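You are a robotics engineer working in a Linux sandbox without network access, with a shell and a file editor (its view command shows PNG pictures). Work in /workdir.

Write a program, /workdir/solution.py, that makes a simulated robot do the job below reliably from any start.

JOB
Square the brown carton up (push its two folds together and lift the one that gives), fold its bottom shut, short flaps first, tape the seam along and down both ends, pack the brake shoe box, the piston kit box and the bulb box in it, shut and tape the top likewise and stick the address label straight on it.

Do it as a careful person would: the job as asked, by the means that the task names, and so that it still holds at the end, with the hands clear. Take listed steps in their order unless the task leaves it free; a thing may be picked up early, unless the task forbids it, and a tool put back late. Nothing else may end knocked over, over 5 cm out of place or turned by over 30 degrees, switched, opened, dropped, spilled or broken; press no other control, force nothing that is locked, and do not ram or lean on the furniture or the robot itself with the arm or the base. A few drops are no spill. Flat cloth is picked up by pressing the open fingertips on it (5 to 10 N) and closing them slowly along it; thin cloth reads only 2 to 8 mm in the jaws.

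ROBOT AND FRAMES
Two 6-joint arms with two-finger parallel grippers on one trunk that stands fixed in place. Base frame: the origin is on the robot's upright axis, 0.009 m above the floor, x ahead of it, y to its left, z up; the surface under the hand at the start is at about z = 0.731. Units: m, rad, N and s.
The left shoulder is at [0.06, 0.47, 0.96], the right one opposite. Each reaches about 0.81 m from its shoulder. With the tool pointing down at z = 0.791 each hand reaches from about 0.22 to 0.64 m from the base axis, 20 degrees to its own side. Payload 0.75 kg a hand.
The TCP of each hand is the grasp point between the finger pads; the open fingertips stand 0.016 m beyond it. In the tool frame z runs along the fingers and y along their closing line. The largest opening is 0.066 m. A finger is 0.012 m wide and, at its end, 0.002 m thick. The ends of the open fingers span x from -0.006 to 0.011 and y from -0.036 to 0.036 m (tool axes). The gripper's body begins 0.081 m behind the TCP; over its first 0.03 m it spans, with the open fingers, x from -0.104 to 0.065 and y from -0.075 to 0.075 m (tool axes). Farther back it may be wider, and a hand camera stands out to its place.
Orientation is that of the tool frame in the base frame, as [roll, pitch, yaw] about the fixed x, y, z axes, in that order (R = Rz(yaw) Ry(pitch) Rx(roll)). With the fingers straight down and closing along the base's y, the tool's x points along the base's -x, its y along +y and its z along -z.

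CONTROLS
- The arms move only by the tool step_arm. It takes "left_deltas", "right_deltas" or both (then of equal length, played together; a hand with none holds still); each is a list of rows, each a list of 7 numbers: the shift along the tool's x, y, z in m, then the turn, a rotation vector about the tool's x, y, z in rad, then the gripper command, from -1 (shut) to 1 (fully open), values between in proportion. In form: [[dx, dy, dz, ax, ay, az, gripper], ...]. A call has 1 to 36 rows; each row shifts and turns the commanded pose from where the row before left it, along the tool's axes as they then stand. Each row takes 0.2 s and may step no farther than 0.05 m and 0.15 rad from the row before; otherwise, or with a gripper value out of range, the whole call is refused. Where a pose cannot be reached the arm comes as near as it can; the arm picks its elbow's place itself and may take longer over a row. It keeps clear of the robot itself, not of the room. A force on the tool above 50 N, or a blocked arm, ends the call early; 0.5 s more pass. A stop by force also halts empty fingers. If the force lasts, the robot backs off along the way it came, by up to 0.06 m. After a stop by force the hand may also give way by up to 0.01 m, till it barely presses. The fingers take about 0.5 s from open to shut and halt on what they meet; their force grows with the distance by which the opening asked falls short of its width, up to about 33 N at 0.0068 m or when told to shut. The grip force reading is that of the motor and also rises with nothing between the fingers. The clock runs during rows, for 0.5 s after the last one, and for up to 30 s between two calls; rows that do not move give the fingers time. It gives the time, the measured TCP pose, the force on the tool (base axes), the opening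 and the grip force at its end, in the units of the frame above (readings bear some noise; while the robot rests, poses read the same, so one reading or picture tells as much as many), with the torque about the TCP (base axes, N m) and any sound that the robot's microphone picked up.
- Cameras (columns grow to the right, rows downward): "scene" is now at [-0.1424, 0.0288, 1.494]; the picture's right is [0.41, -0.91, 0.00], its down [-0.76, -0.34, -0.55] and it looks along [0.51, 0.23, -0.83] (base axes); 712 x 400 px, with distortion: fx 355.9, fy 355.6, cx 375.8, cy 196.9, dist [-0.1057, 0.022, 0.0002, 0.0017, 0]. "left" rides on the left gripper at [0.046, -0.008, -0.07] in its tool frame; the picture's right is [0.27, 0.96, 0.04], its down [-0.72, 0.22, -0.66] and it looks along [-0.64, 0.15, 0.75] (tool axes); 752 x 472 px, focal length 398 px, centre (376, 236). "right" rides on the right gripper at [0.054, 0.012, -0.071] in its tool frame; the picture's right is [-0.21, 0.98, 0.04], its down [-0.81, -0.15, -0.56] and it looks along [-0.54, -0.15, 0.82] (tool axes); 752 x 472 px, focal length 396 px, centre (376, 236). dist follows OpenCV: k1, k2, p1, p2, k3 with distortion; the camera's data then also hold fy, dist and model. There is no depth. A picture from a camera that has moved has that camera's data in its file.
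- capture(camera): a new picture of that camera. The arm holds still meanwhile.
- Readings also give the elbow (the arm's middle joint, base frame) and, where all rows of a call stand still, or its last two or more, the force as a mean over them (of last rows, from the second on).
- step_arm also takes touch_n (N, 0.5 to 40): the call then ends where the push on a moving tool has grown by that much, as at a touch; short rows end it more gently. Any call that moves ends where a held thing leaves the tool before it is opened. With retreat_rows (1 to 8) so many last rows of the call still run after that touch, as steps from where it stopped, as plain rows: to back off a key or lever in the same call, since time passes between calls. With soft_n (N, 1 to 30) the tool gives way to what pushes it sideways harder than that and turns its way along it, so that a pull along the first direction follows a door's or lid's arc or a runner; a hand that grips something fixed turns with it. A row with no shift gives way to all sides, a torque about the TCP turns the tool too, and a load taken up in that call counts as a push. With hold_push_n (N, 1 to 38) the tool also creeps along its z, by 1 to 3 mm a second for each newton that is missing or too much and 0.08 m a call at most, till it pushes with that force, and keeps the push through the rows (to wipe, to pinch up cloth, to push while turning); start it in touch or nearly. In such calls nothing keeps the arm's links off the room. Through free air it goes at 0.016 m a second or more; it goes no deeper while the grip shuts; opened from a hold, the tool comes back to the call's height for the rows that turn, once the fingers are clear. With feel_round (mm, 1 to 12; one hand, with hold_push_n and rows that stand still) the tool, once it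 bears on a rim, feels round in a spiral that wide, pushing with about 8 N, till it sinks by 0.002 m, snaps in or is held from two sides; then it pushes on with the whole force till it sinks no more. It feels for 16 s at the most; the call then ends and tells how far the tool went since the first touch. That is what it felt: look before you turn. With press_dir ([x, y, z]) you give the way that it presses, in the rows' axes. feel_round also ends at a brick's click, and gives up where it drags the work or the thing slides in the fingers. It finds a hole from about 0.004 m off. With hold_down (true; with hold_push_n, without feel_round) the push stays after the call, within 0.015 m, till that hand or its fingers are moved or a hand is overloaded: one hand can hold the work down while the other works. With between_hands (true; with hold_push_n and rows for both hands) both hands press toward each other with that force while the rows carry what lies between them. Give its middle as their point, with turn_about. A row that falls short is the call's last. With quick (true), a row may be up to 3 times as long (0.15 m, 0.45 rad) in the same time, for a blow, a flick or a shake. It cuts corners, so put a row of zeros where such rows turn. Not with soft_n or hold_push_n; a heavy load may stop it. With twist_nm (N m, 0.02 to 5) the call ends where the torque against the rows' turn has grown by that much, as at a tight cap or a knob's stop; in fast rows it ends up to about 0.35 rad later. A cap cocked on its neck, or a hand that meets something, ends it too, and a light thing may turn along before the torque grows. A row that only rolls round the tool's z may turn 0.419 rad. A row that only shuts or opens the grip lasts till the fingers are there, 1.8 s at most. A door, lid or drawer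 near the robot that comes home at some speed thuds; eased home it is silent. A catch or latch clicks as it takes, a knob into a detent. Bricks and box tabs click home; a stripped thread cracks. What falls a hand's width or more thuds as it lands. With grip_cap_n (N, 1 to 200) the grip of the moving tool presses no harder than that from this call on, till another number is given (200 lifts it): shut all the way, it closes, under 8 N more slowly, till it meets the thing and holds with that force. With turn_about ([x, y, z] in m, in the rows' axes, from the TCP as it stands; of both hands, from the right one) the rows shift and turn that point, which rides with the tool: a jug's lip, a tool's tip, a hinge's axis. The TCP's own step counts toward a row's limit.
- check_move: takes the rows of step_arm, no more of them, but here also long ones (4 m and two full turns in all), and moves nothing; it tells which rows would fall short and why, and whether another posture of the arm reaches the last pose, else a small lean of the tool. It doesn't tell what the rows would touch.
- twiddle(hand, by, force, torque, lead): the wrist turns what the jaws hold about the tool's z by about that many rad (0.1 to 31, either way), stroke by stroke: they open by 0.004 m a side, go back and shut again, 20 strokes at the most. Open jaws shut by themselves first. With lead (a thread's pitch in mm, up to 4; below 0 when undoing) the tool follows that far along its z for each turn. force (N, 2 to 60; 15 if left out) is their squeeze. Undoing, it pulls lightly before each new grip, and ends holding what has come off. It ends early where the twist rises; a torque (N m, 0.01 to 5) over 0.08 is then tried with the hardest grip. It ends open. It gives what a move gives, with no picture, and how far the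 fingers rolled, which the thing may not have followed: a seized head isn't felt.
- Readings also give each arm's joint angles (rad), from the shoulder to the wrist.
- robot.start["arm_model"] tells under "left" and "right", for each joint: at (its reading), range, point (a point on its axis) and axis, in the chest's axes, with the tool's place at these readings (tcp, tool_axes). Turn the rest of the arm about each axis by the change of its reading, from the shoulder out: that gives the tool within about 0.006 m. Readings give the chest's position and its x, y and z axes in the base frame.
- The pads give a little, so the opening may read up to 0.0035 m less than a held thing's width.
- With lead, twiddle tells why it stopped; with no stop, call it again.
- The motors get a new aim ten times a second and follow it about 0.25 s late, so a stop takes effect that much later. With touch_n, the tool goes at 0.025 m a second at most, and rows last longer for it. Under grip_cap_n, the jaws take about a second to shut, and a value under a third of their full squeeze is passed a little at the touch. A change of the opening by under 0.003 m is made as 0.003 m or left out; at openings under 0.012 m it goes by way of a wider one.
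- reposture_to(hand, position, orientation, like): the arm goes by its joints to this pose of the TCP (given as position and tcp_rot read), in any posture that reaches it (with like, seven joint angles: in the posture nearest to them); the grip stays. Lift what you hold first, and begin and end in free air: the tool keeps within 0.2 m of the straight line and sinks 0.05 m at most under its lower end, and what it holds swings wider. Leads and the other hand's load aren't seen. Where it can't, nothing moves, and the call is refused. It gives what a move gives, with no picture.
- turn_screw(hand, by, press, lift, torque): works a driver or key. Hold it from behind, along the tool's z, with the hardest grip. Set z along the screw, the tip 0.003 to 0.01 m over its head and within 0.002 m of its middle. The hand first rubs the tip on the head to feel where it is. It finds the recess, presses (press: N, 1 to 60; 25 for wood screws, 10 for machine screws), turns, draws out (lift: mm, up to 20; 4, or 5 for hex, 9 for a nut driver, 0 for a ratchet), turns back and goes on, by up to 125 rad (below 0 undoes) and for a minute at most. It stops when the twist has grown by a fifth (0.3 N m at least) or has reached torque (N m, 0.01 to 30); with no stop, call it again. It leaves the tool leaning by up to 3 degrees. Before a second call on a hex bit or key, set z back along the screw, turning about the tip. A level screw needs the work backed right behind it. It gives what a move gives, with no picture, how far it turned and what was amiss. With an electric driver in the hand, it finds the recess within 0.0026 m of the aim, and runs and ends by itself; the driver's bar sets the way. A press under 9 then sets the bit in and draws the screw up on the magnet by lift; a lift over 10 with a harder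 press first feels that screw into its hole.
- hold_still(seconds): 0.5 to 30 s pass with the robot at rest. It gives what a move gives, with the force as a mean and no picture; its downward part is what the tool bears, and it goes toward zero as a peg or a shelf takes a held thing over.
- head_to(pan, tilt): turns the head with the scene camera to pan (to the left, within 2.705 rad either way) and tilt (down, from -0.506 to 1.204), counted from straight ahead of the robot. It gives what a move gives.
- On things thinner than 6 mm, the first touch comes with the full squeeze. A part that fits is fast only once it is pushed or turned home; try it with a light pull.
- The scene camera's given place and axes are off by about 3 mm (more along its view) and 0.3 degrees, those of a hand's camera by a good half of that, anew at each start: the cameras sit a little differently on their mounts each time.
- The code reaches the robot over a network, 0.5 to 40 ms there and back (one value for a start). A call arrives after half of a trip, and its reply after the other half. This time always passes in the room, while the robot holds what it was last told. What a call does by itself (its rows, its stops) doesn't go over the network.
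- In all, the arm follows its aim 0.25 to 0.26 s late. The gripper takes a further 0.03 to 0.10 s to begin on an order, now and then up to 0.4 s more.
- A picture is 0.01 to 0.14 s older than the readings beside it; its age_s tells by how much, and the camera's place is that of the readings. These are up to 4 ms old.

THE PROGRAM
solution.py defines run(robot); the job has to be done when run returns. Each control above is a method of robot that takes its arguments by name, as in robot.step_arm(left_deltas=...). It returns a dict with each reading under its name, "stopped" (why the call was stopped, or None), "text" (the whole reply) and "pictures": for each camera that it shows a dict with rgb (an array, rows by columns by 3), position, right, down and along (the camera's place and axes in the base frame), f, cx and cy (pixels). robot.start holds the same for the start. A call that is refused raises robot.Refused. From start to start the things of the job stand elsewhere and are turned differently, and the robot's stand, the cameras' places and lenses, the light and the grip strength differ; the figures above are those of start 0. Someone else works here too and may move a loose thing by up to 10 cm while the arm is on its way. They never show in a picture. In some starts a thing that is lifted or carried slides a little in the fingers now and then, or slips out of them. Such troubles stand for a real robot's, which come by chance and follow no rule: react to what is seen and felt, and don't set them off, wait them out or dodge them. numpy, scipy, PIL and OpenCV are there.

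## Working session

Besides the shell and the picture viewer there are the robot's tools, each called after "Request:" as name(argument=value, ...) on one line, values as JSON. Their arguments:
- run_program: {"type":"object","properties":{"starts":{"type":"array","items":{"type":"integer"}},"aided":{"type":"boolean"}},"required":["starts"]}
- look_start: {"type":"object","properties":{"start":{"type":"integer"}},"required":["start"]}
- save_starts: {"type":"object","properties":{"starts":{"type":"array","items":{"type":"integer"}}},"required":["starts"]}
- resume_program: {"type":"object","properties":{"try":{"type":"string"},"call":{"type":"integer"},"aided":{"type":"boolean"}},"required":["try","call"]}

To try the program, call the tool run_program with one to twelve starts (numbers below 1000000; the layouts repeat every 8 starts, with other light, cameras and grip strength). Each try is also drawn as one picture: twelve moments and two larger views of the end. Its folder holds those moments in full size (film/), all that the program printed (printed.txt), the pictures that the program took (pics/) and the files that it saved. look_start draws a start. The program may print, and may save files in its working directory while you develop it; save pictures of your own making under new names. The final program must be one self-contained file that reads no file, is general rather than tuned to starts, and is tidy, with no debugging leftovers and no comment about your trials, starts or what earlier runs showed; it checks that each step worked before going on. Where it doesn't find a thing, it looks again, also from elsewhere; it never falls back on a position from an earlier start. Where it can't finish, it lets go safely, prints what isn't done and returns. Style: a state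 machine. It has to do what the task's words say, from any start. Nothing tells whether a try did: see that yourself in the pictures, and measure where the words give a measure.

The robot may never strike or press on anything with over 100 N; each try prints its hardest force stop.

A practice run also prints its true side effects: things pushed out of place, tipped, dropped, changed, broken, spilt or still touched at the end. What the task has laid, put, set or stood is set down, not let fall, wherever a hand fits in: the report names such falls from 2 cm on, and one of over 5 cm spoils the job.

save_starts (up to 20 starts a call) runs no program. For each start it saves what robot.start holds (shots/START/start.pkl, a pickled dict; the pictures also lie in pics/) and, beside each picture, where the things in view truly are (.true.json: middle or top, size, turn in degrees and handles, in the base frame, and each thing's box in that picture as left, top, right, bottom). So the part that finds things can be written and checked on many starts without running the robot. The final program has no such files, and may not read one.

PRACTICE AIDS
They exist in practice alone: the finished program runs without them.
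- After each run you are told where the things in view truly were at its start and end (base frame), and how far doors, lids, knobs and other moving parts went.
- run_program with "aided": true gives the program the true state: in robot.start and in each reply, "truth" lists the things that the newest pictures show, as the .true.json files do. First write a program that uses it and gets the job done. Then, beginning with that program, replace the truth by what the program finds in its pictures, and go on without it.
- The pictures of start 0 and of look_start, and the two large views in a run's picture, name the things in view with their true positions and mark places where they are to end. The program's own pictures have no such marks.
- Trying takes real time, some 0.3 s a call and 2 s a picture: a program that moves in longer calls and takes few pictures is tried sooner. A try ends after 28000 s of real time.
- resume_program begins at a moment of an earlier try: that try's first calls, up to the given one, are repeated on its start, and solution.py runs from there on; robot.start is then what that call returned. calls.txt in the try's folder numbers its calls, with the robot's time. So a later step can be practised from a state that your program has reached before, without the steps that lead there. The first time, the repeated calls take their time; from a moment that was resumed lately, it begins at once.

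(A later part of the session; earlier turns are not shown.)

```bash
cd /workdir && cat p/a_geom.py p/b_things.py
```

```text
"""Erects, packs, tapes and labels a carton with two arms. Units: m, rad, N; names ending in _deg hold degrees."""
from dataclasses import dataclass, replace

import cv2
import numpy as np
from scipy.ndimage import gaussian_filter1d, map_coordinates, maximum_filter1d
from scipy.spatial.transform import Rotation

# ---------------------------------------------------------------- geometry

rad, deg, sin, cos, norm = np.radians, np.degrees, np.sin, np.cos, np.linalg.norm
X, Y, Z = np.eye(3)


def vec(*values):
    return np.array(values, float)


def unit(v):
    return v / norm(v)


def turn(axis, angle):
    x, y, z = axis
    k = np.array([[0, -z, y], [z, 0, -x], [-y, x, 0]])
    return np.eye(3) + sin(angle) * k + (1 - cos(angle)) * k @ k


def from_rotvec(v):
    angle = norm(v)
    return turn(v / angle, angle) if angle > 1e-12 else np.eye(3)


def to_rotvec(R):
    return Rotation.from_matrix(R).as_rotvec()


def wrap(angle, period=2 * np.pi):
    return (angle + period / 2) % period - period / 2


def heading(v):
    return np.arctan2(v[1], v[0])


def level(angle):
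    return vec(cos(angle), sin(angle), 0)


def axes(z, x):
    """Tool axes with the fingers along z and the camera on the side of x."""
    z = unit(z)
    x = unit(x - z * (x @ z))
    return np.column_stack([x, np.cross(z, x), z])


def dipped(direction, dip_deg):
    """A level direction, tipped downward."""
    return direction * cos(rad(dip_deg)) - Z * sin(rad(dip_deg))


def mix(a, b, s):
    return [x + (y - x) * s for x, y in zip(a, b)]


@dataclass
class Pose:
    """A frame in the base frame; for a hand, gap is the opening of its jaws (None leaves them)."""
    p: np.ndarray
    R: np.ndarray
    gap: float = None

    def at(self, x, y, z):
        return self.p + self.R @ vec(x, y, z)

    def __matmul__(self, local):
        return replace(local, p=self.at(*local.p), R=self.R @ local.R)

    def inverse(self):
        return Pose(-self.R.T @ self.p, self.R.T)

    def moved(self, shift):
        return replace(self, p=self.p + shift)

    def back(self, distance):
        return self.moved(-self.R[:, 2] * distance)

    def toward(self, other, s):
        return Pose(self.p + (other.p - self.p) * s, self.R @ from_rotvec(to_rotvec(self.R.T @ other.R) * s), other.gap)


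def nudge(change, pivot=np.zeros(3)):
    """A shift by change[:3] and a turn about a pivot by change[3:]."""
    R = from_rotvec(change[3:])
    return Pose(change[:3] + pivot - R @ pivot, R)


def fingertips(point, R, gap=None, x=0.004, y=0.0):
    """The hand pose that puts the spot (x, y) of the fingers' end plane on a point."""
    return Pose(point - R @ vec(x, y, 0.016), R, gap)


class Trouble(Exception):
    """A step did not work."""


# ---------------------------------------------------------------- arms

HANDS = ('left', 'right')
SIDE = {'left': -1.0, 'right': 1.0}
SHOULDER = {'left': vec(0.06, 0.47, 0.96), 'right': vec(0.06, -0.47, 0.96)}
UPPER_ARM, FOREARM, HAND, ELBOW_CRANK = 0.30586, 0.3, 0.19974, 0.196
JOINT_LOW = vec(-3.054, -1.815, 0.035, -3.054, -1.8326, -3.054)
JOINT_HIGH = vec(3.054, 1.2217, 3.1067, 3.054, 2.199, 3.054)
JOINT_FRICTION = vec(0.0023, 0.0155, 0.0078, 0.0017, 0.0035, 0.0038)
JOINT_SAG = vec(0, 0.047, 0.021, 0.1, 0.12, 0)
JOINT_STIFFNESS = vec(160, 280, 330, 40, 160, 20)
WIDE = 0.066


def forward(hand, q):
    s = SIDE[hand]
    base = turn(Z, s * q[0])
    forearm = base @ turn(Y, q[1] + q[2])
    R = forearm @ turn(Z, s * q[3]) @ turn(Y, q[4]) @ turn(Z, s * q[5])
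    upper = base @ vec(sin(q[1] + ELBOW_CRANK), 0, cos(q[1] + ELBOW_CRANK))
    return Pose(SHOULDER[hand] + upper * UPPER_ARM + forearm[:, 2] * FOREARM + R[:, 2] * HAND, R)


def joint_torques(hand, q, lever, force):
    """The torques that exert a force at a point given in the tool's axes."""
    point = forward(hand, q).at(*lever)
    return np.array([force @ (forward(hand, q + step).at(*lever) - point) for step in np.eye(6) * 1e-5]) / 1e-5


def spare_reach(hand, pose):
    return UPPER_ARM + FOREARM - norm(pose.at(0, 0, -HAND) - SHOULDER[hand])


def postures(hand, pose):
    """The two sets of joint angles that reach a pose: wrist bent one way or the other."""
    if spare_reach(hand, pose) <= 0:
        raise Trouble(f'the {hand} hand cannot reach {pose.p.round(3)}')
    s, wrist = SIDE[hand], pose.at(0, 0, -HAND) - SHOULDER[hand]
    bend = np.arccos((wrist @ wrist - UPPER_ARM ** 2 - FOREARM ** 2) / (2 * UPPER_ARM * FOREARM))
    lift = np.arctan2(norm(wrist[:2]), wrist[2]) - np.arctan2(FOREARM * sin(bend), UPPER_ARM + FOREARM * cos(bend))
    M = (turn(Z, heading(wrist)) @ turn(Y, lift + bend)).T @ pose.R
    arm = [s * heading(wrist), lift - ELBOW_CRANK, bend + ELBOW_CRANK]
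    a, b, c = s * heading(M[:, 2]), np.arccos(np.clip(M[2, 2], -1, 1)), s * np.arctan2(M[2, 1], -M[2, 0])
    return vec(*arm, a, b, c), vec(*arm, wrap(a + np.pi), -b, wrap(c + np.pi))


def joint_room(q):
    return np.min(np.minimum(q - JOINT_LOW, JOINT_HIGH - q))


def joint_path(hand, q, poses):
    path = []
    for pose in poses:
        q = min(postures(hand, pose), key=lambda option: np.abs(option - q).sum())
        path.append(q)


def best_posture(hand, poses):
    """Joint angles at the first pose from which the others are followed farthest from the joints' ends."""
    poses = poses[:1] + [a.toward(b, s / 6) for a, b in zip(poses, poses[1:]) for s in range(1, 7)]

    def merit(q):
        return min(joint_room(np.unwrap(joint_path(hand, q, poses), axis=0)), 0.5) - 0.05 * abs(q[3])
    return max(postures(hand, poses[0]), key=merit)


class Arms:
    """Moves both arms, allowing for friction, sag, the offsets of the joints' readings and how each arm sits on the trunk."""

    def __init__(self, robot):
        self.robot = robot
        self.reply = robot.start
        self.offset, self.lead = ({hand: np.zeros(6) for hand in HANDS} for _ in range(2))
        self.seat = {hand: nudge(np.zeros(6)) for hand in HANDS}
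        self.aim = {hand: self.joints(hand) for hand in HANDS}
        self.sent = {hand: forward(hand, self.reading(hand)) for hand in HANDS}
        self.gap = {hand: WIDE for hand in HANDS}
        self.heard = ''

    def reading(self, hand):
        return np.delete(self.reply[hand + '_joint angles'], 2)

    def joints(self, hand):
        return self.reading(hand) + self.offset[hand]

    def pose(self, hand):
        return self.seat[hand] @ forward(hand, self.joints(hand))

    def goal(self, hand):
        return self.seat[hand] @ forward(hand, self.aim[hand])

    def path(self, hand, poses):
        return joint_path(hand, self.aim[hand], [self.seat[hand].inverse() @ pose for pose in poses])

    def solids(self, hand):
        return [solid(self.seat[hand], 0, 1, part) for part in arm_solids(hand, self.joints(hand), self.width(hand))]

    def lag(self, hand):
        """How far the hand stays behind its goal, as when it presses on something."""
        return self.goal(hand).p - self.pose(hand).p

    def width(self, hand):
        return self.reply[hand + '_gripper_width']

    def pressing(self, hand, pose, force, point=None):
        """The goal at which the soft arm, stopped at that pose, presses with that force at a point."""
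        q = self.path(hand, [pose])[0]
        lever = vec(0.004, 0, 0.016) if point is None else pose.R.T @ (point - pose.p)
        return replace(self.seat[hand] @ forward(hand, q + joint_torques(hand, q, lever, force) / JOINT_STIFFNESS), gap=pose.gap)

    def command(self, hand):
        """The joint readings to ask for so that the arm comes to rest on its aim."""
        sag = JOINT_SAG * joint_torques(hand, self.aim[hand], (0, 0, -0.14), Z)
        return np.clip(self.aim[hand] - self.offset[hand] + self.lead[hand] + sag, JOINT_LOW + 0.02, JOINT_HIGH - 0.02)

    def reposture(self, hand, q):
        """Goes to joint angles by the robot's own planner, which also sets the commanded pose outright."""
        self.aim[hand], self.lead[hand] = q, np.zeros(6)
        asked = self.command(hand)
        pose = self.sent[hand] = forward(hand, asked)
        self.reply = self.robot.reposture_to(hand=hand, position=pose.p.tolist(), like=np.insert(asked, 2, 0).tolist(),
                                             orientation=Rotation.from_matrix(pose.R).as_euler('xyz').tolist())

    def take_up(self, hand):
        """Takes up the command where the arm stands."""
        try:
            self.reposture(hand, self.joints(hand))
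        except self.robot.Refused:
            self.sent[hand] = forward(hand, self.reading(hand))

    def follow(self, paths, gaps=None, **options):
        """Plays joint paths of equal length; returns whether they ran to their end."""
        rows = {hand: [] for hand in paths}
        for i in range(min(map(len, paths.values()))):
            goals, pieces = {}, 1
            for hand, path in paths.items():
                pull = self.lead[hand] + (path[i] - self.aim[hand]) * JOINT_FRICTION / 0.001
                self.lead[hand], self.aim[hand] = np.clip(pull, -JOINT_FRICTION, JOINT_FRICTION), path[i]
                if gaps and gaps[hand][i] is not None:
                    self.gap[hand] = gaps[hand][i]
                a, b = self.sent[hand], forward(hand, self.command(hand))
                pieces = max(pieces, 1 + int(max(norm(b.p - a.p) / 0.045, norm(to_rotvec(a.R.T @ b.R)) / 0.14)))
                goals[hand] = b
            for hand, goal in goals.items():
                for left in range(pieces, 0, -1):
                    a, b = self.sent[hand], self.sent[hand].toward(goal, 1 / left)
                    row = [*a.R.T @ (b.p - a.p), *to_rotvec(a.R.T @ b.R), min(1, 2 * self.gap[hand] / WIDE - 1)]
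                    rows[hand].append([float(value) for value in row])
                    self.sent[hand] = b
        count = min(map(len, rows.values()))
        for part in np.array_split(np.arange(count), -(-count // 36)):
            deltas = {hand + '_deltas': [rows[hand][i] for i in part] for hand in rows}
            self.reply = self.robot.step_arm(**deltas, **options)
            self.heard += ''.join(line for line in self.reply['text'].split('\n') if line.startswith('heard'))
            if self.reply['stopped'] or 'out of reach' in self.reply['text']:
                for hand in rows:
                    self.take_up(hand)
                return False
        return True

    def swing(self, **targets):
        """Moves through free air by the joints. A target is joint angles, a pose, or a list of the poses to come."""
        ends, count = {}, 1
        for hand, target in targets.items():
            target = [target] if isinstance(target, Pose) else target
            if isinstance(target, list):
                self.gap[hand] = self.gap[hand] if target[0].gap is None else target[0].gap
                target = best_posture(hand, [self.seat[hand].inverse() @ pose for pose in target])
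            start = self.aim[hand]
            if start[4] * target[4] < 0:
                before, after = sorted(np.clip((vec(-0.2, 0.2) - start[4]) / (target[4] - start[4]), 0, 1))
                self.swing(**{hand: start + (target - start) * before})
                self.reposture(hand, start + (target - start) * after)
            change = np.abs(target - self.aim[hand]) / vec(0.07, 0.08, 0.1, 0.13, 0.13, 0.13)
            ends[hand], count = target, max(count, 1 + int(change.max()))
        shares = [*np.arange(1, count + 1) / (count + 0.3), 1, 1]
        self.follow({hand: [self.aim[hand] + (end - self.aim[hand]) * s for s in shares] for hand, end in ends.items()})

    def sweep(self, poses_at, count, rest=1, **options):
        """Follows poses_at(s), a pose for each moving hand, as s goes from 0 to 1."""
        steps = [poses_at(min(1, i / count)) for i in range(1, count + rest + 1)]
        poses = {hand: [step[hand] for step in steps] for hand in steps[0]}
        return self.follow({hand: self.path(hand, poses[hand]) for hand in poses},
                           {hand: [pose.gap for pose in poses[hand]] for hand in poses}, **options)

    def line(self, step=0.02, left=None, right=None, **options):
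        ends = {hand: (self.goal(hand), pose) for hand, pose in zip(HANDS, (left, right)) if pose}
        count = 1 + int(max(max(norm(b.p - a.p) / step, norm(to_rotvec(a.R.T @ b.R)) / 0.08) for a, b in ends.values()))
        return self.sweep(lambda s: {hand: a.toward(b, s) for hand, (a, b) in ends.items()}, count, **options)

    def jaws(self, hand, gap, force=200):
        self.follow({hand: [self.aim[hand]] * 4}, {hand: [gap] * 4}, grip_cap_n=force)
        return self.width(hand)


# ---------------------------------------------------------------- the things, as sets of convex solids

LENGTH, WIDTH, HEIGHT, CARD, FLAP = 0.22, 0.15, 0.101, 0.004, 0.0755
NEAR, RIGHT, FAR, LEFT = range(4)
LYING, STANDING, UPRIGHT = WIDTH / 2 + CARD, HEIGHT / 2 + FLAP, (HEIGHT + CARD) / 2

GUN_GRIP, GUN_ROLLER, ROLLER_RADIUS = vec(-0.055, -0.017, -0.004), vec(0.141, -0.05, 0), 0.0125
GUN_THICKNESS, GUN_WEIGHT = 0.058, 3.5
GUN_IN_HAND = np.diag([1.0, -1, -1])

LABEL_LENGTH, LABEL_WIDTH, FEEDER_HEIGHT = 0.114, 0.076, 0.0755

BROWN, ORANGE, WHITE = vec(1, 0, -1), vec(0.5, -0.2, -0.3), vec(0.1, 0.1, 0.1)
BLUE, RED, YELLOW = vec(-0.6, 0, 0.6), vec(0.6, -0.9, 0.3), vec(0, 0.6, -0.6)
BOXES = {'brake shoe box': (BLUE, vec(0.115, 0.055, 0.042)), 'piston kit box': (RED, vec(0.075, 0.055, 0.045)),
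         'bulb box': (YELLOW, vec(0.075, 0.038, 0.038))}

CUBE = np.array([(x, y, z) for x in (-0.5, 0.5) for y in (-0.5, 0.5) for z in (-0.5, 0.5)])
BAR = np.vstack([CUBE * (1, 1, 0.8), CUBE * (1, 0.65, 1)])
DECK = vec(-0.13, 0, 0.54) + CUBE * (0.6, 1.2, 0.6)
DRUM = np.array([level(angle) / 2 + Z * z for angle in np.arange(24) * np.pi / 12 for z in (-0.5, 0.5)])
FINGER = np.array([(x, y, z) for z, xs, thickness in ((16, (-4, 11), 2), (-30, (-17, 24), 20), (-52, (-25, 30), 24), (-79, (-17, 24), 24))
                   for x in xs for y in (0, thickness)]) / 1000
MOTOR = np.array([(x, y, z) for x, z in ((-100, -98), (-117, -126), (-74, -146), (-38, -140), (-38, -120)) for y in (-25, 25)]) / 1000


def solid(frame, middle, size, form=CUBE):
    return frame.p + (middle + form * size) @ frame.R.T


def hand_solids(pose, gap):
    fingers = [solid(pose, Y * side * gap / 2, (1, side, 1), FINGER) for side in (-1, 1)]
    return fingers + [solid(pose, (0.004, 0, -0.092), (0.041, 0.15, 0.025)), solid(pose, (0.045, 0, -0.084), (0.041, 0.042, 0.022)),
                      solid(pose, 0, 1, MOTOR), solid(pose, (-0.005, 0, -0.165), (0.066, 0.06, 0.14))]


def arm_solids(hand, q, gap):
    base = turn(Z, SIDE[hand] * q[0])
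    upper = Pose(SHOULDER[hand], base @ turn(Y, q[1] + ELBOW_CRANK))
    lower = Pose(upper.at(0, 0, UPPER_ARM), base @ turn(Y, q[1] + q[2]))
    return hand_solids(forward(hand, q), gap) + [solid(link, Z * 0.14, (0.07, 0.08, 0.36)) for link in (lower, upper)]


def distance(points, block):
    """How near the points come to a solid made from CUBE; below zero if one is inside."""
    edges = block[[4, 2, 1]] - block[0]
    lengths = norm(edges, axis=1)
    beyond = np.abs((points - block.mean(0)) @ edges.T) / lengths - lengths / 2
    return np.min(norm(np.maximum(beyond, 0), axis=1) + np.minimum(beyond.max(1), 0))


def room(hand, pose, blocks):
    """The least of a hand pose's margins: to the end of its reach, to its joints' ends and to the blocks."""
    reach = spare_reach(hand, pose) - 0.008
    if reach <= 0:
        return reach
    points = np.vstack([(part[:, None] + part[::2]).reshape(-1, 3) / 2 for part in hand_solids(pose, pose.gap or 0)] + hand_solids(pose, pose.gap or 0))
    return min(reach, max(map(joint_room, postures(hand, pose))) / 6, *(distance(points, block) for block in (DECK, *blocks)))


def roomiest(hand, poses, blocks, enough=0.008):
    """The first of the poses that has enough room, or else the one with the most."""
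    return max(poses, key=lambda pose: min(room(hand, pose, blocks), enough))


@dataclass
class Thing:
    p: np.ndarray
    R: np.ndarray
    shape: np.ndarray = 0.0
    name: str = ''
    at = Pose.at
    surround, print_size = 13, 0
    spread = (0.02, 0.02, 0, 0.2)

    def varied(self, change):
        """The thing shifted by change[:3], turned by change[3] and reshaped by the rest."""
        return replace(self, p=self.p + change[:3], R=turn(Z, change[3]) @ self.R, shape=self.shape + change[4:] if len(change) > 4 else self.shape)

    def blocks(self):
        """The room that the hands keep out of."""
        return self.solids()


@dataclass
class Carton(Thing):
    """p is the tube's middle; R has x along the long walls and z toward the end that is worked on.

    shape holds the angle between the walls, those of the four flaps at that end and that of the other end's flaps."""
    name: str = 'carton'
    colour = BROWN
    spread = (0.02, 0.02, 0, 0.2, 0.1, 0.15, 0.15, 0.15, 0.15, 0.02)

    def wall(self, side):
        """The middle of a wall, with x along it and y inward."""
        along = (X, level(self.shape[0]), -X, -level(self.shape[0]))
        R = self.R @ turn(Z, heading(along[side]))
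        return Pose(self.p + self.R @ along[side - 1] * (WIDTH, LENGTH)[side % 2] / 2 - R[:, 1] * CARD / 2, R)

    def flap(self, side, angle, end=1):
        """The middle of a flap's crease, with z along the flap as it stands at that angle."""
        wall = self.wall(side)
        return Pose(wall.at(0, 0, end * (HEIGHT / 2 - CARD * (side % 2))), wall.R @ turn(X, -end * angle))

    def varied(self, change):
        """As the angle between the walls changes, the near wall stays where it is."""
        moved, reshaped = super().varied(change[:4]), super().varied(change)
        return replace(reshaped, p=reshaped.p + moved.wall(NEAR).p - reshaped.wall(NEAR).p)

    def flap_deg(self, side):
        return deg(self.shape[1 + side])

    def folded(self, *flaps_deg):
        return replace(self, shape=vec(self.shape[0], *rad(flaps_deg), self.shape[5]))

    def lid(self):
        """The middle of the seam once the flaps are shut."""
        return Pose(self.at(0, 0, (HEIGHT + CARD) / 2), self.R)

    def solids(self):
        panels = []
        for side, length in enumerate((LENGTH, WIDTH) * 2):
            panels.append(solid(self.wall(side), 0, (length, CARD, HEIGHT - 2 * CARD * (side % 2))))
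            for end, angle in ((1, self.shape[1 + side]), (-1, self.shape[5])):
                panels.append(solid(self.flap(side, angle, end), Z * end * FLAP / 2, (length - 0.0063, CARD, FLAP)))
        return panels

    def blocks(self):
        corners = (np.vstack(self.solids()) - self.p) @ self.R
        return [solid(self, (corners.max(0) + corners.min(0)) / 2, np.ptp(corners, axis=0))]


class Box(Thing):
    """p is the middle of its foot; shape is its size over the usual one."""
    surround, print_size = 61, 0.025
    spread = (0.01, 0.01, 0, 0.2, 0.04)

    @property
    def colour(self):
        return BOXES[self.name][0]

    @property
    def size(self):
        return BOXES[self.name][1] * self.shape

    def solids(self):
        return [solid(self, Z * self.size[2] / 2, self.size)]


@dataclass
class Gun(Thing):
    """Lies on its side, with x from the handle toward the roller."""
    name: str = 'tape gun'
    colour = ORANGE

    def solids(self):
        return [solid(self, (-0.088, -0.017, 0), (0.1275, 0.0215, 0.033), BAR), solid(self, (0.036, 0.0105, 0.001), (0.107, 0.107, 0.048), DRUM)]

    def blocks(self):
        parts = (-0.088, -0.017, 0.13, 0.022), (0.036, 0.01, 0.106, 0.07), (0.036, 0.01, 0.07, 0.106), (0.11, -0.03, 0.085, 0.065)
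        return [solid(self, (x, y, 0), (length, width, GUN_THICKNESS)) for x, y, length, width in parts]


@dataclass
class Label(Thing):
    """x runs along it, away from the end that hangs over the feeder."""
    name: str = 'label'
    colour, surround, print_size = WHITE, 61, 0.008

    def solids(self):
        return [solid(self, 0, (LABEL_LENGTH, LABEL_WIDTH, 0))]

    def blocks(self):
        return [solid(self, (0.0265, 0, -FEEDER_HEIGHT / 2), (0.118, 0.12, FEEDER_HEIGHT)), solid(self, 0, (LABEL_LENGTH, LABEL_WIDTH, 0.004))]
```

```bash
cd /workdir && cat p/c_eyes.py p/y_dev_exp.py p/z_dev.py
```

```text
# ---------------------------------------------------------------- eyes

CAMERAS = ('left', 'right', 'scene')
OFFSET_SPREAD = vec(0.008, 0.007, 0.005, 0.04, 0.04, 0.04)
SEAT_SPREAD = vec(0.004, 0.004, 0.001, 0.006, 0.006, 0.001)
MOUNT_SPREAD = np.outer([0.5, 0.5, 1.3], [0.002, 0.002, 0.004, 0.004, 0.004, 0.004])


class View:
    """A picture and the place that it was taken from."""

    def __init__(self, name, picture, arms, mount_error):
        self.name = name
        self.rgb = cv2.GaussianBlur(np.asarray(picture['rgb'], np.float32), (0, 0), 0.6)
        self.lens = np.array([[picture['f'], 0, picture['cx'] - 0.5], [0, picture.get('fy', picture['f']), picture['cy'] - 0.5], [0, 0, 1]])
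        self.distortion = vec(*picture.get('dist', [0] * 5))
        self.given = Pose(vec(*picture['position']), np.column_stack([picture[axis] for axis in ('right', 'down', 'along')]))
        self.reading = arms.reading(name) if name in HANDS else None
        self.place(arms, mount_error)
        self.blind = np.zeros(self.rgb.shape[:2], np.uint8)
        for hand in HANDS:
            self.ignore(arms.solids(hand)[:2 if hand == name else None], 17 if name in HANDS else 5)

    def place(self, arms, mount_error):
        name, self.camera = self.name, self.given @ nudge(mount_error)
        if name in HANDS:
            self.camera = arms.seat[name] @ forward(name, self.reading + arms.offset[name]) @ forward(name, self.reading).inverse() @ self.camera

    def project(self, points):
        x, y, z = ((points - self.camera.p) @ self.camera.R).T
        x, y = x / np.maximum(z, 0.002), y / np.maximum(z, 0.002)
        k1, k2, p1, p2, k3 = self.distortion
        r = np.minimum(x * x + y * y, 2.0)
        gain = 1 + r * (k1 + r * (k2 + r * k3)) + 2 * (p1 * y + p2 * x)
        return np.stack([x * gain + p2 * r, y * gain + p1 * r], -1) * self.lens.diagonal()[:2] + self.lens[:2, 2]

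    def on_level(self, pixel, z):
        flat = cv2.undistortPoints(vec(*pixel).reshape(1, 1, 2), self.lens, self.distortion).ravel()
        ray = self.camera.R @ vec(*flat, 1)
        return self.camera.p + ray * (z - self.camera.p[2]) / ray[2]

    def cover(self, solids):
        mask = np.zeros_like(self.blind)
        for corners in solids:
            if np.max((corners - self.camera.p) @ self.camera.R[:, 2]) > 0:
                cv2.fillConvexPoly(mask, cv2.convexHull(np.int32(self.project(corners).clip(-2e4, 2e4).round())), 1)
        return mask

    def ignore(self, solids, margin=5):
        self.blind |= cv2.dilate(self.cover(solids), np.ones((margin, margin)))

    def tint(self, thing):
        """How much of a thing's colour each pixel has, measured against the light around it, with its print filled in."""
        tint = np.float32(self.rgb @ thing.colour) / (cv2.blur(self.rgb.sum(2), (thing.surround, thing.surround)) + 30)
        span = 1 + 2 * int(thing.print_size * self.lens[0, 0] / norm(thing.p - self.camera.p) / 2)
        return cv2.morphologyEx(tint, cv2.MORPH_CLOSE, cv2.getStructuringElement(cv2.MORPH_ELLIPSE, (span, span)))

    def outline(self, solids):
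        """Spots on the solids' outline, as weights of their corners, with the outward normals in the picture."""
        corners = np.vstack(solids)
        weights, normals, hulls = [np.zeros((0, len(corners)))], [np.zeros((0, 2))], []
        for own in np.split(np.eye(len(corners)), np.cumsum([len(part) for part in solids])[:-1]):
            if np.min((own @ corners - self.camera.p) @ self.camera.R[:, 2]) < 0.01:
                continue
            own = own[cv2.convexHull(np.float32(self.project(own @ corners)), returnPoints=False).ravel()]
            pixels, sides = self.project(own @ corners), []
            for a, b, start, step in zip(own, np.roll(own, -1, 0), pixels, np.roll(pixels, -1, 0) - pixels):
                normal, count = vec(step[1], -step[0]) / (norm(step) + 1e-9), min(30, round(norm(step) / 3))
                sides.append([*normal, normal @ start])
                weights.append(a + np.outer(np.arange(0.5, count) / max(count, 1), b - a))
                normals.append(np.tile(normal, (count, 1)))
            hulls.append(np.array(sides))
        weights, normals = np.vstack(weights), np.vstack(normals)
        pixels = self.project(weights @ corners)
        free = sample(self.blind, pixels, order=0, cval=1) == 0
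        for sides in hulls:
            for out in (0.4, 2.5):
                free &= np.max((pixels + normals * out) @ sides[:, :2].T - sides[:, 2], axis=1) > 0
        return weights[free], normals[free]

    def edges(self, thing, reach):
        """Pairs spots on a thing's outline with the pixels within reach at which its colour ends."""
        solids = thing.solids()
        weights, normals = self.outline(solids)
        pixels, steps = self.project(weights @ np.vstack(solids)), np.arange(-reach - 3, reach + 3.1, 0.5)
        lines = pixels[:, None] + normals[:, None] * steps[:, None]
        drop = -gaussian_filter1d(sample(self.tint(thing), lines, order=1, mode='nearest'), 2, order=1, mode='nearest')
        hidden = maximum_filter1d(sample(self.blind, lines, order=0, cval=1), 9) > 0
        peak = (drop >= maximum_filter1d(drop, 3)) & (drop > 0.005) & ~hidden & (np.abs(steps) <= reach)
        merit = peak * (np.minimum(drop, 0.016) + 0.2 * drop) * (1 - 0.4 * (steps / reach) ** 2)
        rows = np.flatnonzero(peak.any(1))
        best = merit[rows].argmax(1)
        before, top, after = (drop[rows, best + i] for i in (-1, 0, 1))
        out = steps[best] + 0.25 * (before - after) / (before - 2 * top + after - 1e-9)
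        return Edges(self, weights[rows], normals[rows], pixels[rows] + normals[rows] * out[:, None], len(pixels))


@dataclass
class Edges:
    view: View
    weights: np.ndarray
    normals: np.ndarray
    pixels: np.ndarray
    sought: int

    def misfit(self, corners):
        return np.sum((self.view.project(self.weights @ corners) - self.pixels) * self.normals, axis=1)


def sample(image, pixels, **options):
    return map_coordinates(image, [pixels[..., 1], pixels[..., 0]], **options)


def solve(misfit, x, scale):
    """Figures of unit spread that leave the least misfit, where strays well beyond scale count for little."""
    start = misfit(x)
    slope = np.column_stack([misfit(x + step) - start for step in np.eye(len(x)) * 1e-3]) * 1e3
    step = np.zeros(len(x))
    for _ in range(12):
        weighted = slope.T / (scale ** 2 + (start + slope @ step) ** 2)
        step = -np.linalg.solve(weighted @ slope + np.eye(len(x)), weighted @ start + x)
    return x + step


def search(view, thing, turns_deg, radius):
    """The thing moved to where, within a radius, its shape stands out best in its colour."""
    seen = np.float32(1 - view.blind)
    tint = np.clip(view.tint(thing), 0, 0.16) * seen
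    zone = cv2.erode(view.cover([solid(Pose(thing.p, np.eye(3)), 0, (2 * radius, 2 * radius, 0), DRUM)]), None)
    best, found = -np.inf, thing
    for angle in rad(turns_deg):
        turned = thing.varied(vec(0, 0, 0, angle))
        inside = view.cover(turned.solids())
        whole = cv2.dilate(inside, np.ones((11, 11)))
        x, y, width, height = cv2.boundingRect(whole)
        if not width:
            continue
        means = []
        for part, unseen in ((inside, 0), (whole - inside, 0.08)):
            kernel = np.float32(part[y:y + height, x:x + width]) / part.sum()
            total, share = (cv2.filter2D(image, -1, kernel, borderType=cv2.BORDER_CONSTANT) for image in (tint, seen))
            means.append((total + unseen * 0.2 * (1 - share)) / (0.2 + 0.8 * share))
        contrast = np.where(zone, means[0] - means[1], -np.inf)
        row, column = np.unravel_index(contrast.argmax(), contrast.shape)
        if contrast[row, column] > best:
            shift = vec(column - x - width // 2, row - y - height // 2)
            best, found = contrast[row, column], replace(turned, p=view.on_level(view.project(thing.p) + shift, thing.p[2]))
    return found


def refine(view, thing):
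    """Fits a thing's outline to a picture, and gives the share of the outline that is found there."""
    basis = np.diag(thing.spread)[np.nonzero(thing.spread)]
    x = np.zeros(len(basis))

    def misfit(values):
        return edges.misfit(np.vstack(thing.varied(values @ basis).solids()))

    for reach in (20, 14, 8, 4, 2.5) if view.name in HANDS else (8, 6, 4, 2.5, 2.5):
        edges = view.edges(thing.varied(x @ basis), reach)
        x = solve(misfit, x, reach / 4)
    return thing.varied(x @ basis), np.sum(np.abs(misfit(x)) < 1.25) / max(20, edges.sought)


def locate(view, thing, turn_deg, radius):
    """Seeks a thing within a radius and so many degrees of where it is thought to be."""
    thing = search(view, thing, range(-turn_deg, turn_deg + 1, 15), radius)
    return refine(view, search(view, thing, range(-9, 10, 3), 0.04))


def table_edge(view, middle):
    """A frame on the table's front edge with x inward: the line across which the top's colour ends."""
    def colours(points):
        pixels = view.project(points.reshape(-1, 3))
        return np.stack([sample(plane, pixels, order=1) for plane in view.rgb.transpose(2, 0, 1)], -1), sample(view.blind, pixels, order=0) == 0

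    rgb, seen = colours(middle + np.mgrid[-0.05:0.1:0.01, -0.35:0.35:0.01, 0:1].T)
    top = np.median(rgb[seen], axis=0)
    strip = np.mgrid[-0.0225:0.025:0.005, -0.35:0.3:0.02, 0:1].T.reshape(-1, 3)

    def contrast(frame):
        rgb, seen = colours(solid(frame, 0, 1, strip))
        return np.sum(np.sign(strip[:, 0]) * seen * (np.exp(-(norm(rgb / top - 1, axis=1) / 0.4) ** 2) - 0.5))
    return max((Pose(middle - X * away, turn(Z, angle)) for away in np.arange(0.06, 0.24, 0.005) for angle in rad(range(-30, 31, 2))), key=contrast)


class Eyes:
    def __init__(self, robot, arms):
        self.robot, self.arms = robot, arms
        self.mount_error = {camera: np.zeros(6) for camera in CAMERAS}

    def view(self, camera='scene'):
        self.arms.reply = {**self.arms.reply, **self.robot.capture(camera=camera)}
        return View(camera, self.arms.reply['pictures'][camera], self.arms, self.mount_error[camera])

    def find_carton(self, view):
        carton = Carton(vec(0.42, -0.08, 0.745), np.column_stack([-Y, Z, -X]), rad([2, 0, 0, 0, 0, 0]))
        found, share = locate(view, carton, 45, 0.3)
        return found.varied(vec(0, 0, 0, 0, *carton.shape - found.shape))

    def follow(self, thing, camera='scene', masks=()):
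        """The thing as it stands now."""
        view = self.view(camera)
        view.ignore(masks, 3)
        found, share = refine(view, thing)
        if share < 0.85:
            found, share = max((found, share), locate(view, thing, 30, 0.14), key=lambda fit: fit[1])
        seen(thing, found, share)  #D
        return found

    def find_rest(self, view, carton):
        """The table's front edge, the gun, the label and the boxes; each is masked once it is found."""
        middle, things = vec(*carton.p[:2], carton.wall(NEAR).p[2] - CARD / 2), []
        view.ignore(carton.solids())
        for thing, turn_deg in ((Gun(middle + vec(0.03, -0.35, GUN_THICKNESS / 2), np.eye(3)), 180),
                                *[(Box(middle + vec(0.05, 0.3, 0), np.eye(3), 1.0, name), 90) for name in BOXES],
                                (Label(middle + vec(0.2, 0.33, FEEDER_HEIGHT), np.eye(3)), 75)):
            thing, share = locate(view, thing, turn_deg, 0.28)
            log(thing.name, round(share, 2))  #D
            view.ignore(thing.blocks(), 3)
            things.append(thing)
        return table_edge(view, middle), things[0], things[-1], things[1:-1]

    def calibrate(self, views, carton):
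        """Finds the errors of the arms and cameras and the flat carton's place that explain all the views."""
        arms, found = self.arms, []
        asked = {hand: arms.aim[hand] - arms.offset[hand] for hand in HANDS}
        spread = np.r_[OFFSET_SPREAD, OFFSET_SPREAD, SEAT_SPREAD, SEAT_SPREAD, MOUNT_SPREAD.ravel(), 0.02, 0.02, 0.015, 0.05]

        def assume(values):
            errors = (values * spread)[:-4].reshape(-1, 6)
            arms.offset, self.mount_error = dict(zip(HANDS, errors)), dict(zip(CAMERAS, errors[4:]))
            arms.seat = {hand: nudge(error, SHOULDER[hand]) for hand, error in zip(HANDS, errors[2:])}
            for view in views:
                view.place(arms, self.mount_error[view.name])
            return carton.varied((values * spread)[-4:])

        def misfits(values):
            corners = np.vstack(assume(values).solids())
            return [edges.misfit(corners) for edges in found]

        x = np.zeros(len(spread))
        for reach in (50, 30, 16, 8, 4, 2):
            moved = assume(x)
            found = [view.edges(moved, reach if view.name in HANDS else min(reach, 8)) for view in views]
            x = solve(lambda values: np.concatenate(misfits(values)), x, reach / 3)
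        shares = [np.sum(np.abs(misfit) < 1.5) / max(20, edges.sought) for misfit, edges in zip(misfits(x), found)]
        arms.aim = {hand: asked[hand] + arms.offset[hand] for hand in HANDS}
        return assume(x), shares


def exp(self):
    arms=self.arms
    def true():
        SPY.capture(camera='scene');t=SPY.seen['red tape gun'];return Pose(vec(*t['centre'])+vec(-.003,-.002,.001),turn(Z,rad(t['yaw']))),t
    def tl():
        SPY.capture(camera='right');SPY.capture(camera='scene');return SPY.seen.get('red tape gun',{}).get('tilt')
    for x,z,tilt in ((-55,-4,0),(-47,-4,0),(-47,-10,0),(-47,2,0),(-47,8,0),(-42,-8,10),(-42,-2,10),(-55,-5,10),(-40,-5,20),(-55,-5,20),(-40,-5,30),(-55,-5,30),(-58,-5,-12)):
        g,t=true()
        grip=Pose(g.at(x/1000,-.017,z/1000),g.R@turn(Y,rad(-tilt))@GUN_IN_HAND,0.04)
        arms.swing(right=grip.moved(Z*.12));arms.line(0.015,right=grip,rest=2);arms.jaws('right',0);grip.gap=0;w=arms.width('right')
        arms.line(0.003,right=grip.moved(Z*.02));a=tl()
        arms.line(0.003,right=grip.moved(Z*.045));b=tl()
        arms.line(0.003,right=grip.moved(Z*.045),rest=15);log(x,z,tilt,'droop',a,b,tl(),'w',w,arms.width('right'))
        arms.line(0.004,right=grip,rest=2);arms.jaws('right',0.04);arms.line(right=arms.goal('right').moved(Z*.12));arms.swing(right=PARK['right'].moved(vec(-.05,.05,.05)))
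    return 'done'
Job.exp=exp
import pickle, base64, traceback, time, zlib
np.set_printoptions(precision=4,suppress=True,linewidth=200)
DEVOFF={0:[[0.32,0,-0.45,-0.54,1.11,-2.83],[-1.31,-0.1,-0.1,3.11,0.6,-1.52]],3:[[0.56,-0.14,0.57,-0.97,-1.76,-2.38],[0.9,-0.33,0.94,-0.86,-3.14,3.08]]}
def log(*a):
    with open('log.txt','a') as f: print(*a,file=f)
I_=lambda v:','.join(str(int(round(x))) for x in v)
class Spy:
    def __init__(s,robot): s.r=robot;s.start=robot.start;s.Refused=robot.Refused;s.n=DEV['call'];s.shots=[];s.T={};s.seen={};s.moved=set();s.saves=[];s.trace=[];s.job=None;s.snd=[]
    def __getattr__(s,name):
        def f(**k):
            r=getattr(s.r,name)(**k);s.n+=1
            if name=='capture':
                a=s.job.arms;p=dict(r['pictures'][k['camera']]);p['rgb']=cv2.imencode('.png',p['rgb'])[1].ravel()
                s.shots.append(dict(cam=k['camera'],tag=s.job.state,pic=p,off=dict(a.offset),seat=plain(a.seat),err=dict(s.job.eyes.mount_error),job=plain({k:v for k,v in s.job.__dict__.items() if k not in('arms','eyes')}),r={k:v for k,v in {**a.reply,**r}.items() if k not in('pictures','truth')},truth=r.get('truth'),n=s.n))
                s.seen={t['name'].replace('brown carton ',''):t for t in r.get('truth') or []};s.T.update(s.seen)
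            else:
                s.moved|={h for h in HANDS if h+'_deltas' in k}
                s.trace.append((s.n,s.job.state,{h:(s.job.arms.aim[h]-s.job.arms.offset[h],s.job.arms.command(h),s.job.arms.lead[h],0,h+'_deltas' in k) for h in HANDS},{k:v for k,v in r.items() if k not in('pictures','truth')}))
                if r.get('stopped'): log('  STOP',s.n,r['stopped'])
                s.snd+=[l[7:] for l in r['text'].split('\n') if l.startswith('heard')]
                ex=[l for l in r['text'].split('\n') if not any(k in l for k in('time_s','_position','tcp_rot','_force','mean force','torque:','gripper_w','joint angles','elbow:','chest','head pan','joints allow','stops so','stopped in','heard'))]
                if ex and name!='check_move': log('  note',s.n,ex)
            return r
        return f
def note(tag='',cam='scene',*more):
    a=SPY.job.arms;T=SPY.seen if cam=='' else {}
    if cam and DEV['pics']: SPY.capture(camera=cam);SPY.shots[-1]['tag']=tag;T=SPY.seen
    log(' ',f'[{len(SPY.shots)-1}]' if cam is not None else '',tag,*[f"{h[0]}({I_(a.pose(h).p*1000)}) lag({I_(a.lag(h)*1000)}) F({I_(a.reply[h+'_force'])}) w{a.width(h)*1000:.0f}" for h in HANDS if h in SPY.moved],'|',
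        *['sq%.0f'%(180-t['now'] if 'back' in n else t['now']) for n,t in T.items() if 'wall' in n][:1],*sorted(f"{''.join(w[0] for w in n.split()[1::-1])}{t['now']:.0f}" for n,t in T.items() if 'flap' in n and abs(t['now'])>1.5 and not(SPY.job.upright and 'bottom' in n and t['now']>88)),
        *[f"{n[:3]}({I_(vec(*T[n]['centre'])*1000)}){T[n].get('yaw',0):.0f}/{T[n].get('tilt','')}" for n in DEV['watch'] if n in T],*SPY.snd,*more);SPY.moved=set();SPY.snd=[]
def seen(g,f,share,*more):
    SPY.shots[-1].update(guess=plain(g),found=plain(f),tag='look '+f.name)
    note(f"look {f.name[:5]}({I_([*f.p*1000,deg(heading(f.R[:,0]))])}) by({I_([*(f.p-g.p)[:2]*1000,deg(wrap(heading(f.R[:,0])-heading(g.R[:,0])))])}) {I_(deg(f.shape)) if np.ndim(f.shape) else ''} {share:.2f}",'',*more)
def checkpoint(job):
    d={k:v for k,v in job.__dict__.items() if k not in('arms','eyes')}
    SPY.saves.append((job.state,SPY.n,pickle.dumps((plain(d),plain({k:v for k,v in job.arms.__dict__.items() if k not in('robot','reply')}),plain({k:v for k,v in job.eyes.__dict__.items() if k not in('robot','arms')}),SPY.T)),{k:v for k,v in job.arms.reply.items() if k!='pictures'}))
    log(f"== {len(SPY.saves)-1} {job.state} call {SPY.n} t={job.arms.reply['time_s']:.0f}")
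    if len(SPY.saves)>DEV['count'] or (len(SPY.saves)>1 and job.state==DEV['stop']): raise KeyboardInterrupt
def plain(v):
    if hasattr(v,'__dataclass_fields__'): return ('@',type(v).__name__,plain(v.__dict__))
    if isinstance(v,dict): return {k:plain(x) for k,x in v.items()}
    return [plain(x) for x in v] if isinstance(v,list) else v
def rich(v):
    if isinstance(v,tuple) and len(v)==3 and isinstance(v[0],str) and v[0]=='@': return globals()[v[1]](**rich(v[2]))
    if isinstance(v,dict): return {k:rich(x) for k,x in v.items()}
    return [rich(x) for x in v] if isinstance(v,list) else v
def run(robot):
    global SPY
    SPY=Spy(robot);job=SPY.job=Job(SPY)
    if DEV['saved']:
        a,b,c,SPY.T=pickle.loads(base64.b64decode(DEV['saved']));job.__dict__.update(rich(a));job.arms.__dict__.update(rich(b));job.eyes.__dict__.update(rich(c))
    if DEV['state']: job.state=DEV['state']
    try: job.run()
    except KeyboardInterrupt: pass
    except Exception: log(traceback.format_exc()[-700:]);print('EXCEPTION')
    pickle.dump(SPY.shots,open('log.pkl','wb'));pickle.dump((SPY.saves,SPY.trace),open('saves.pkl','wb'))
```

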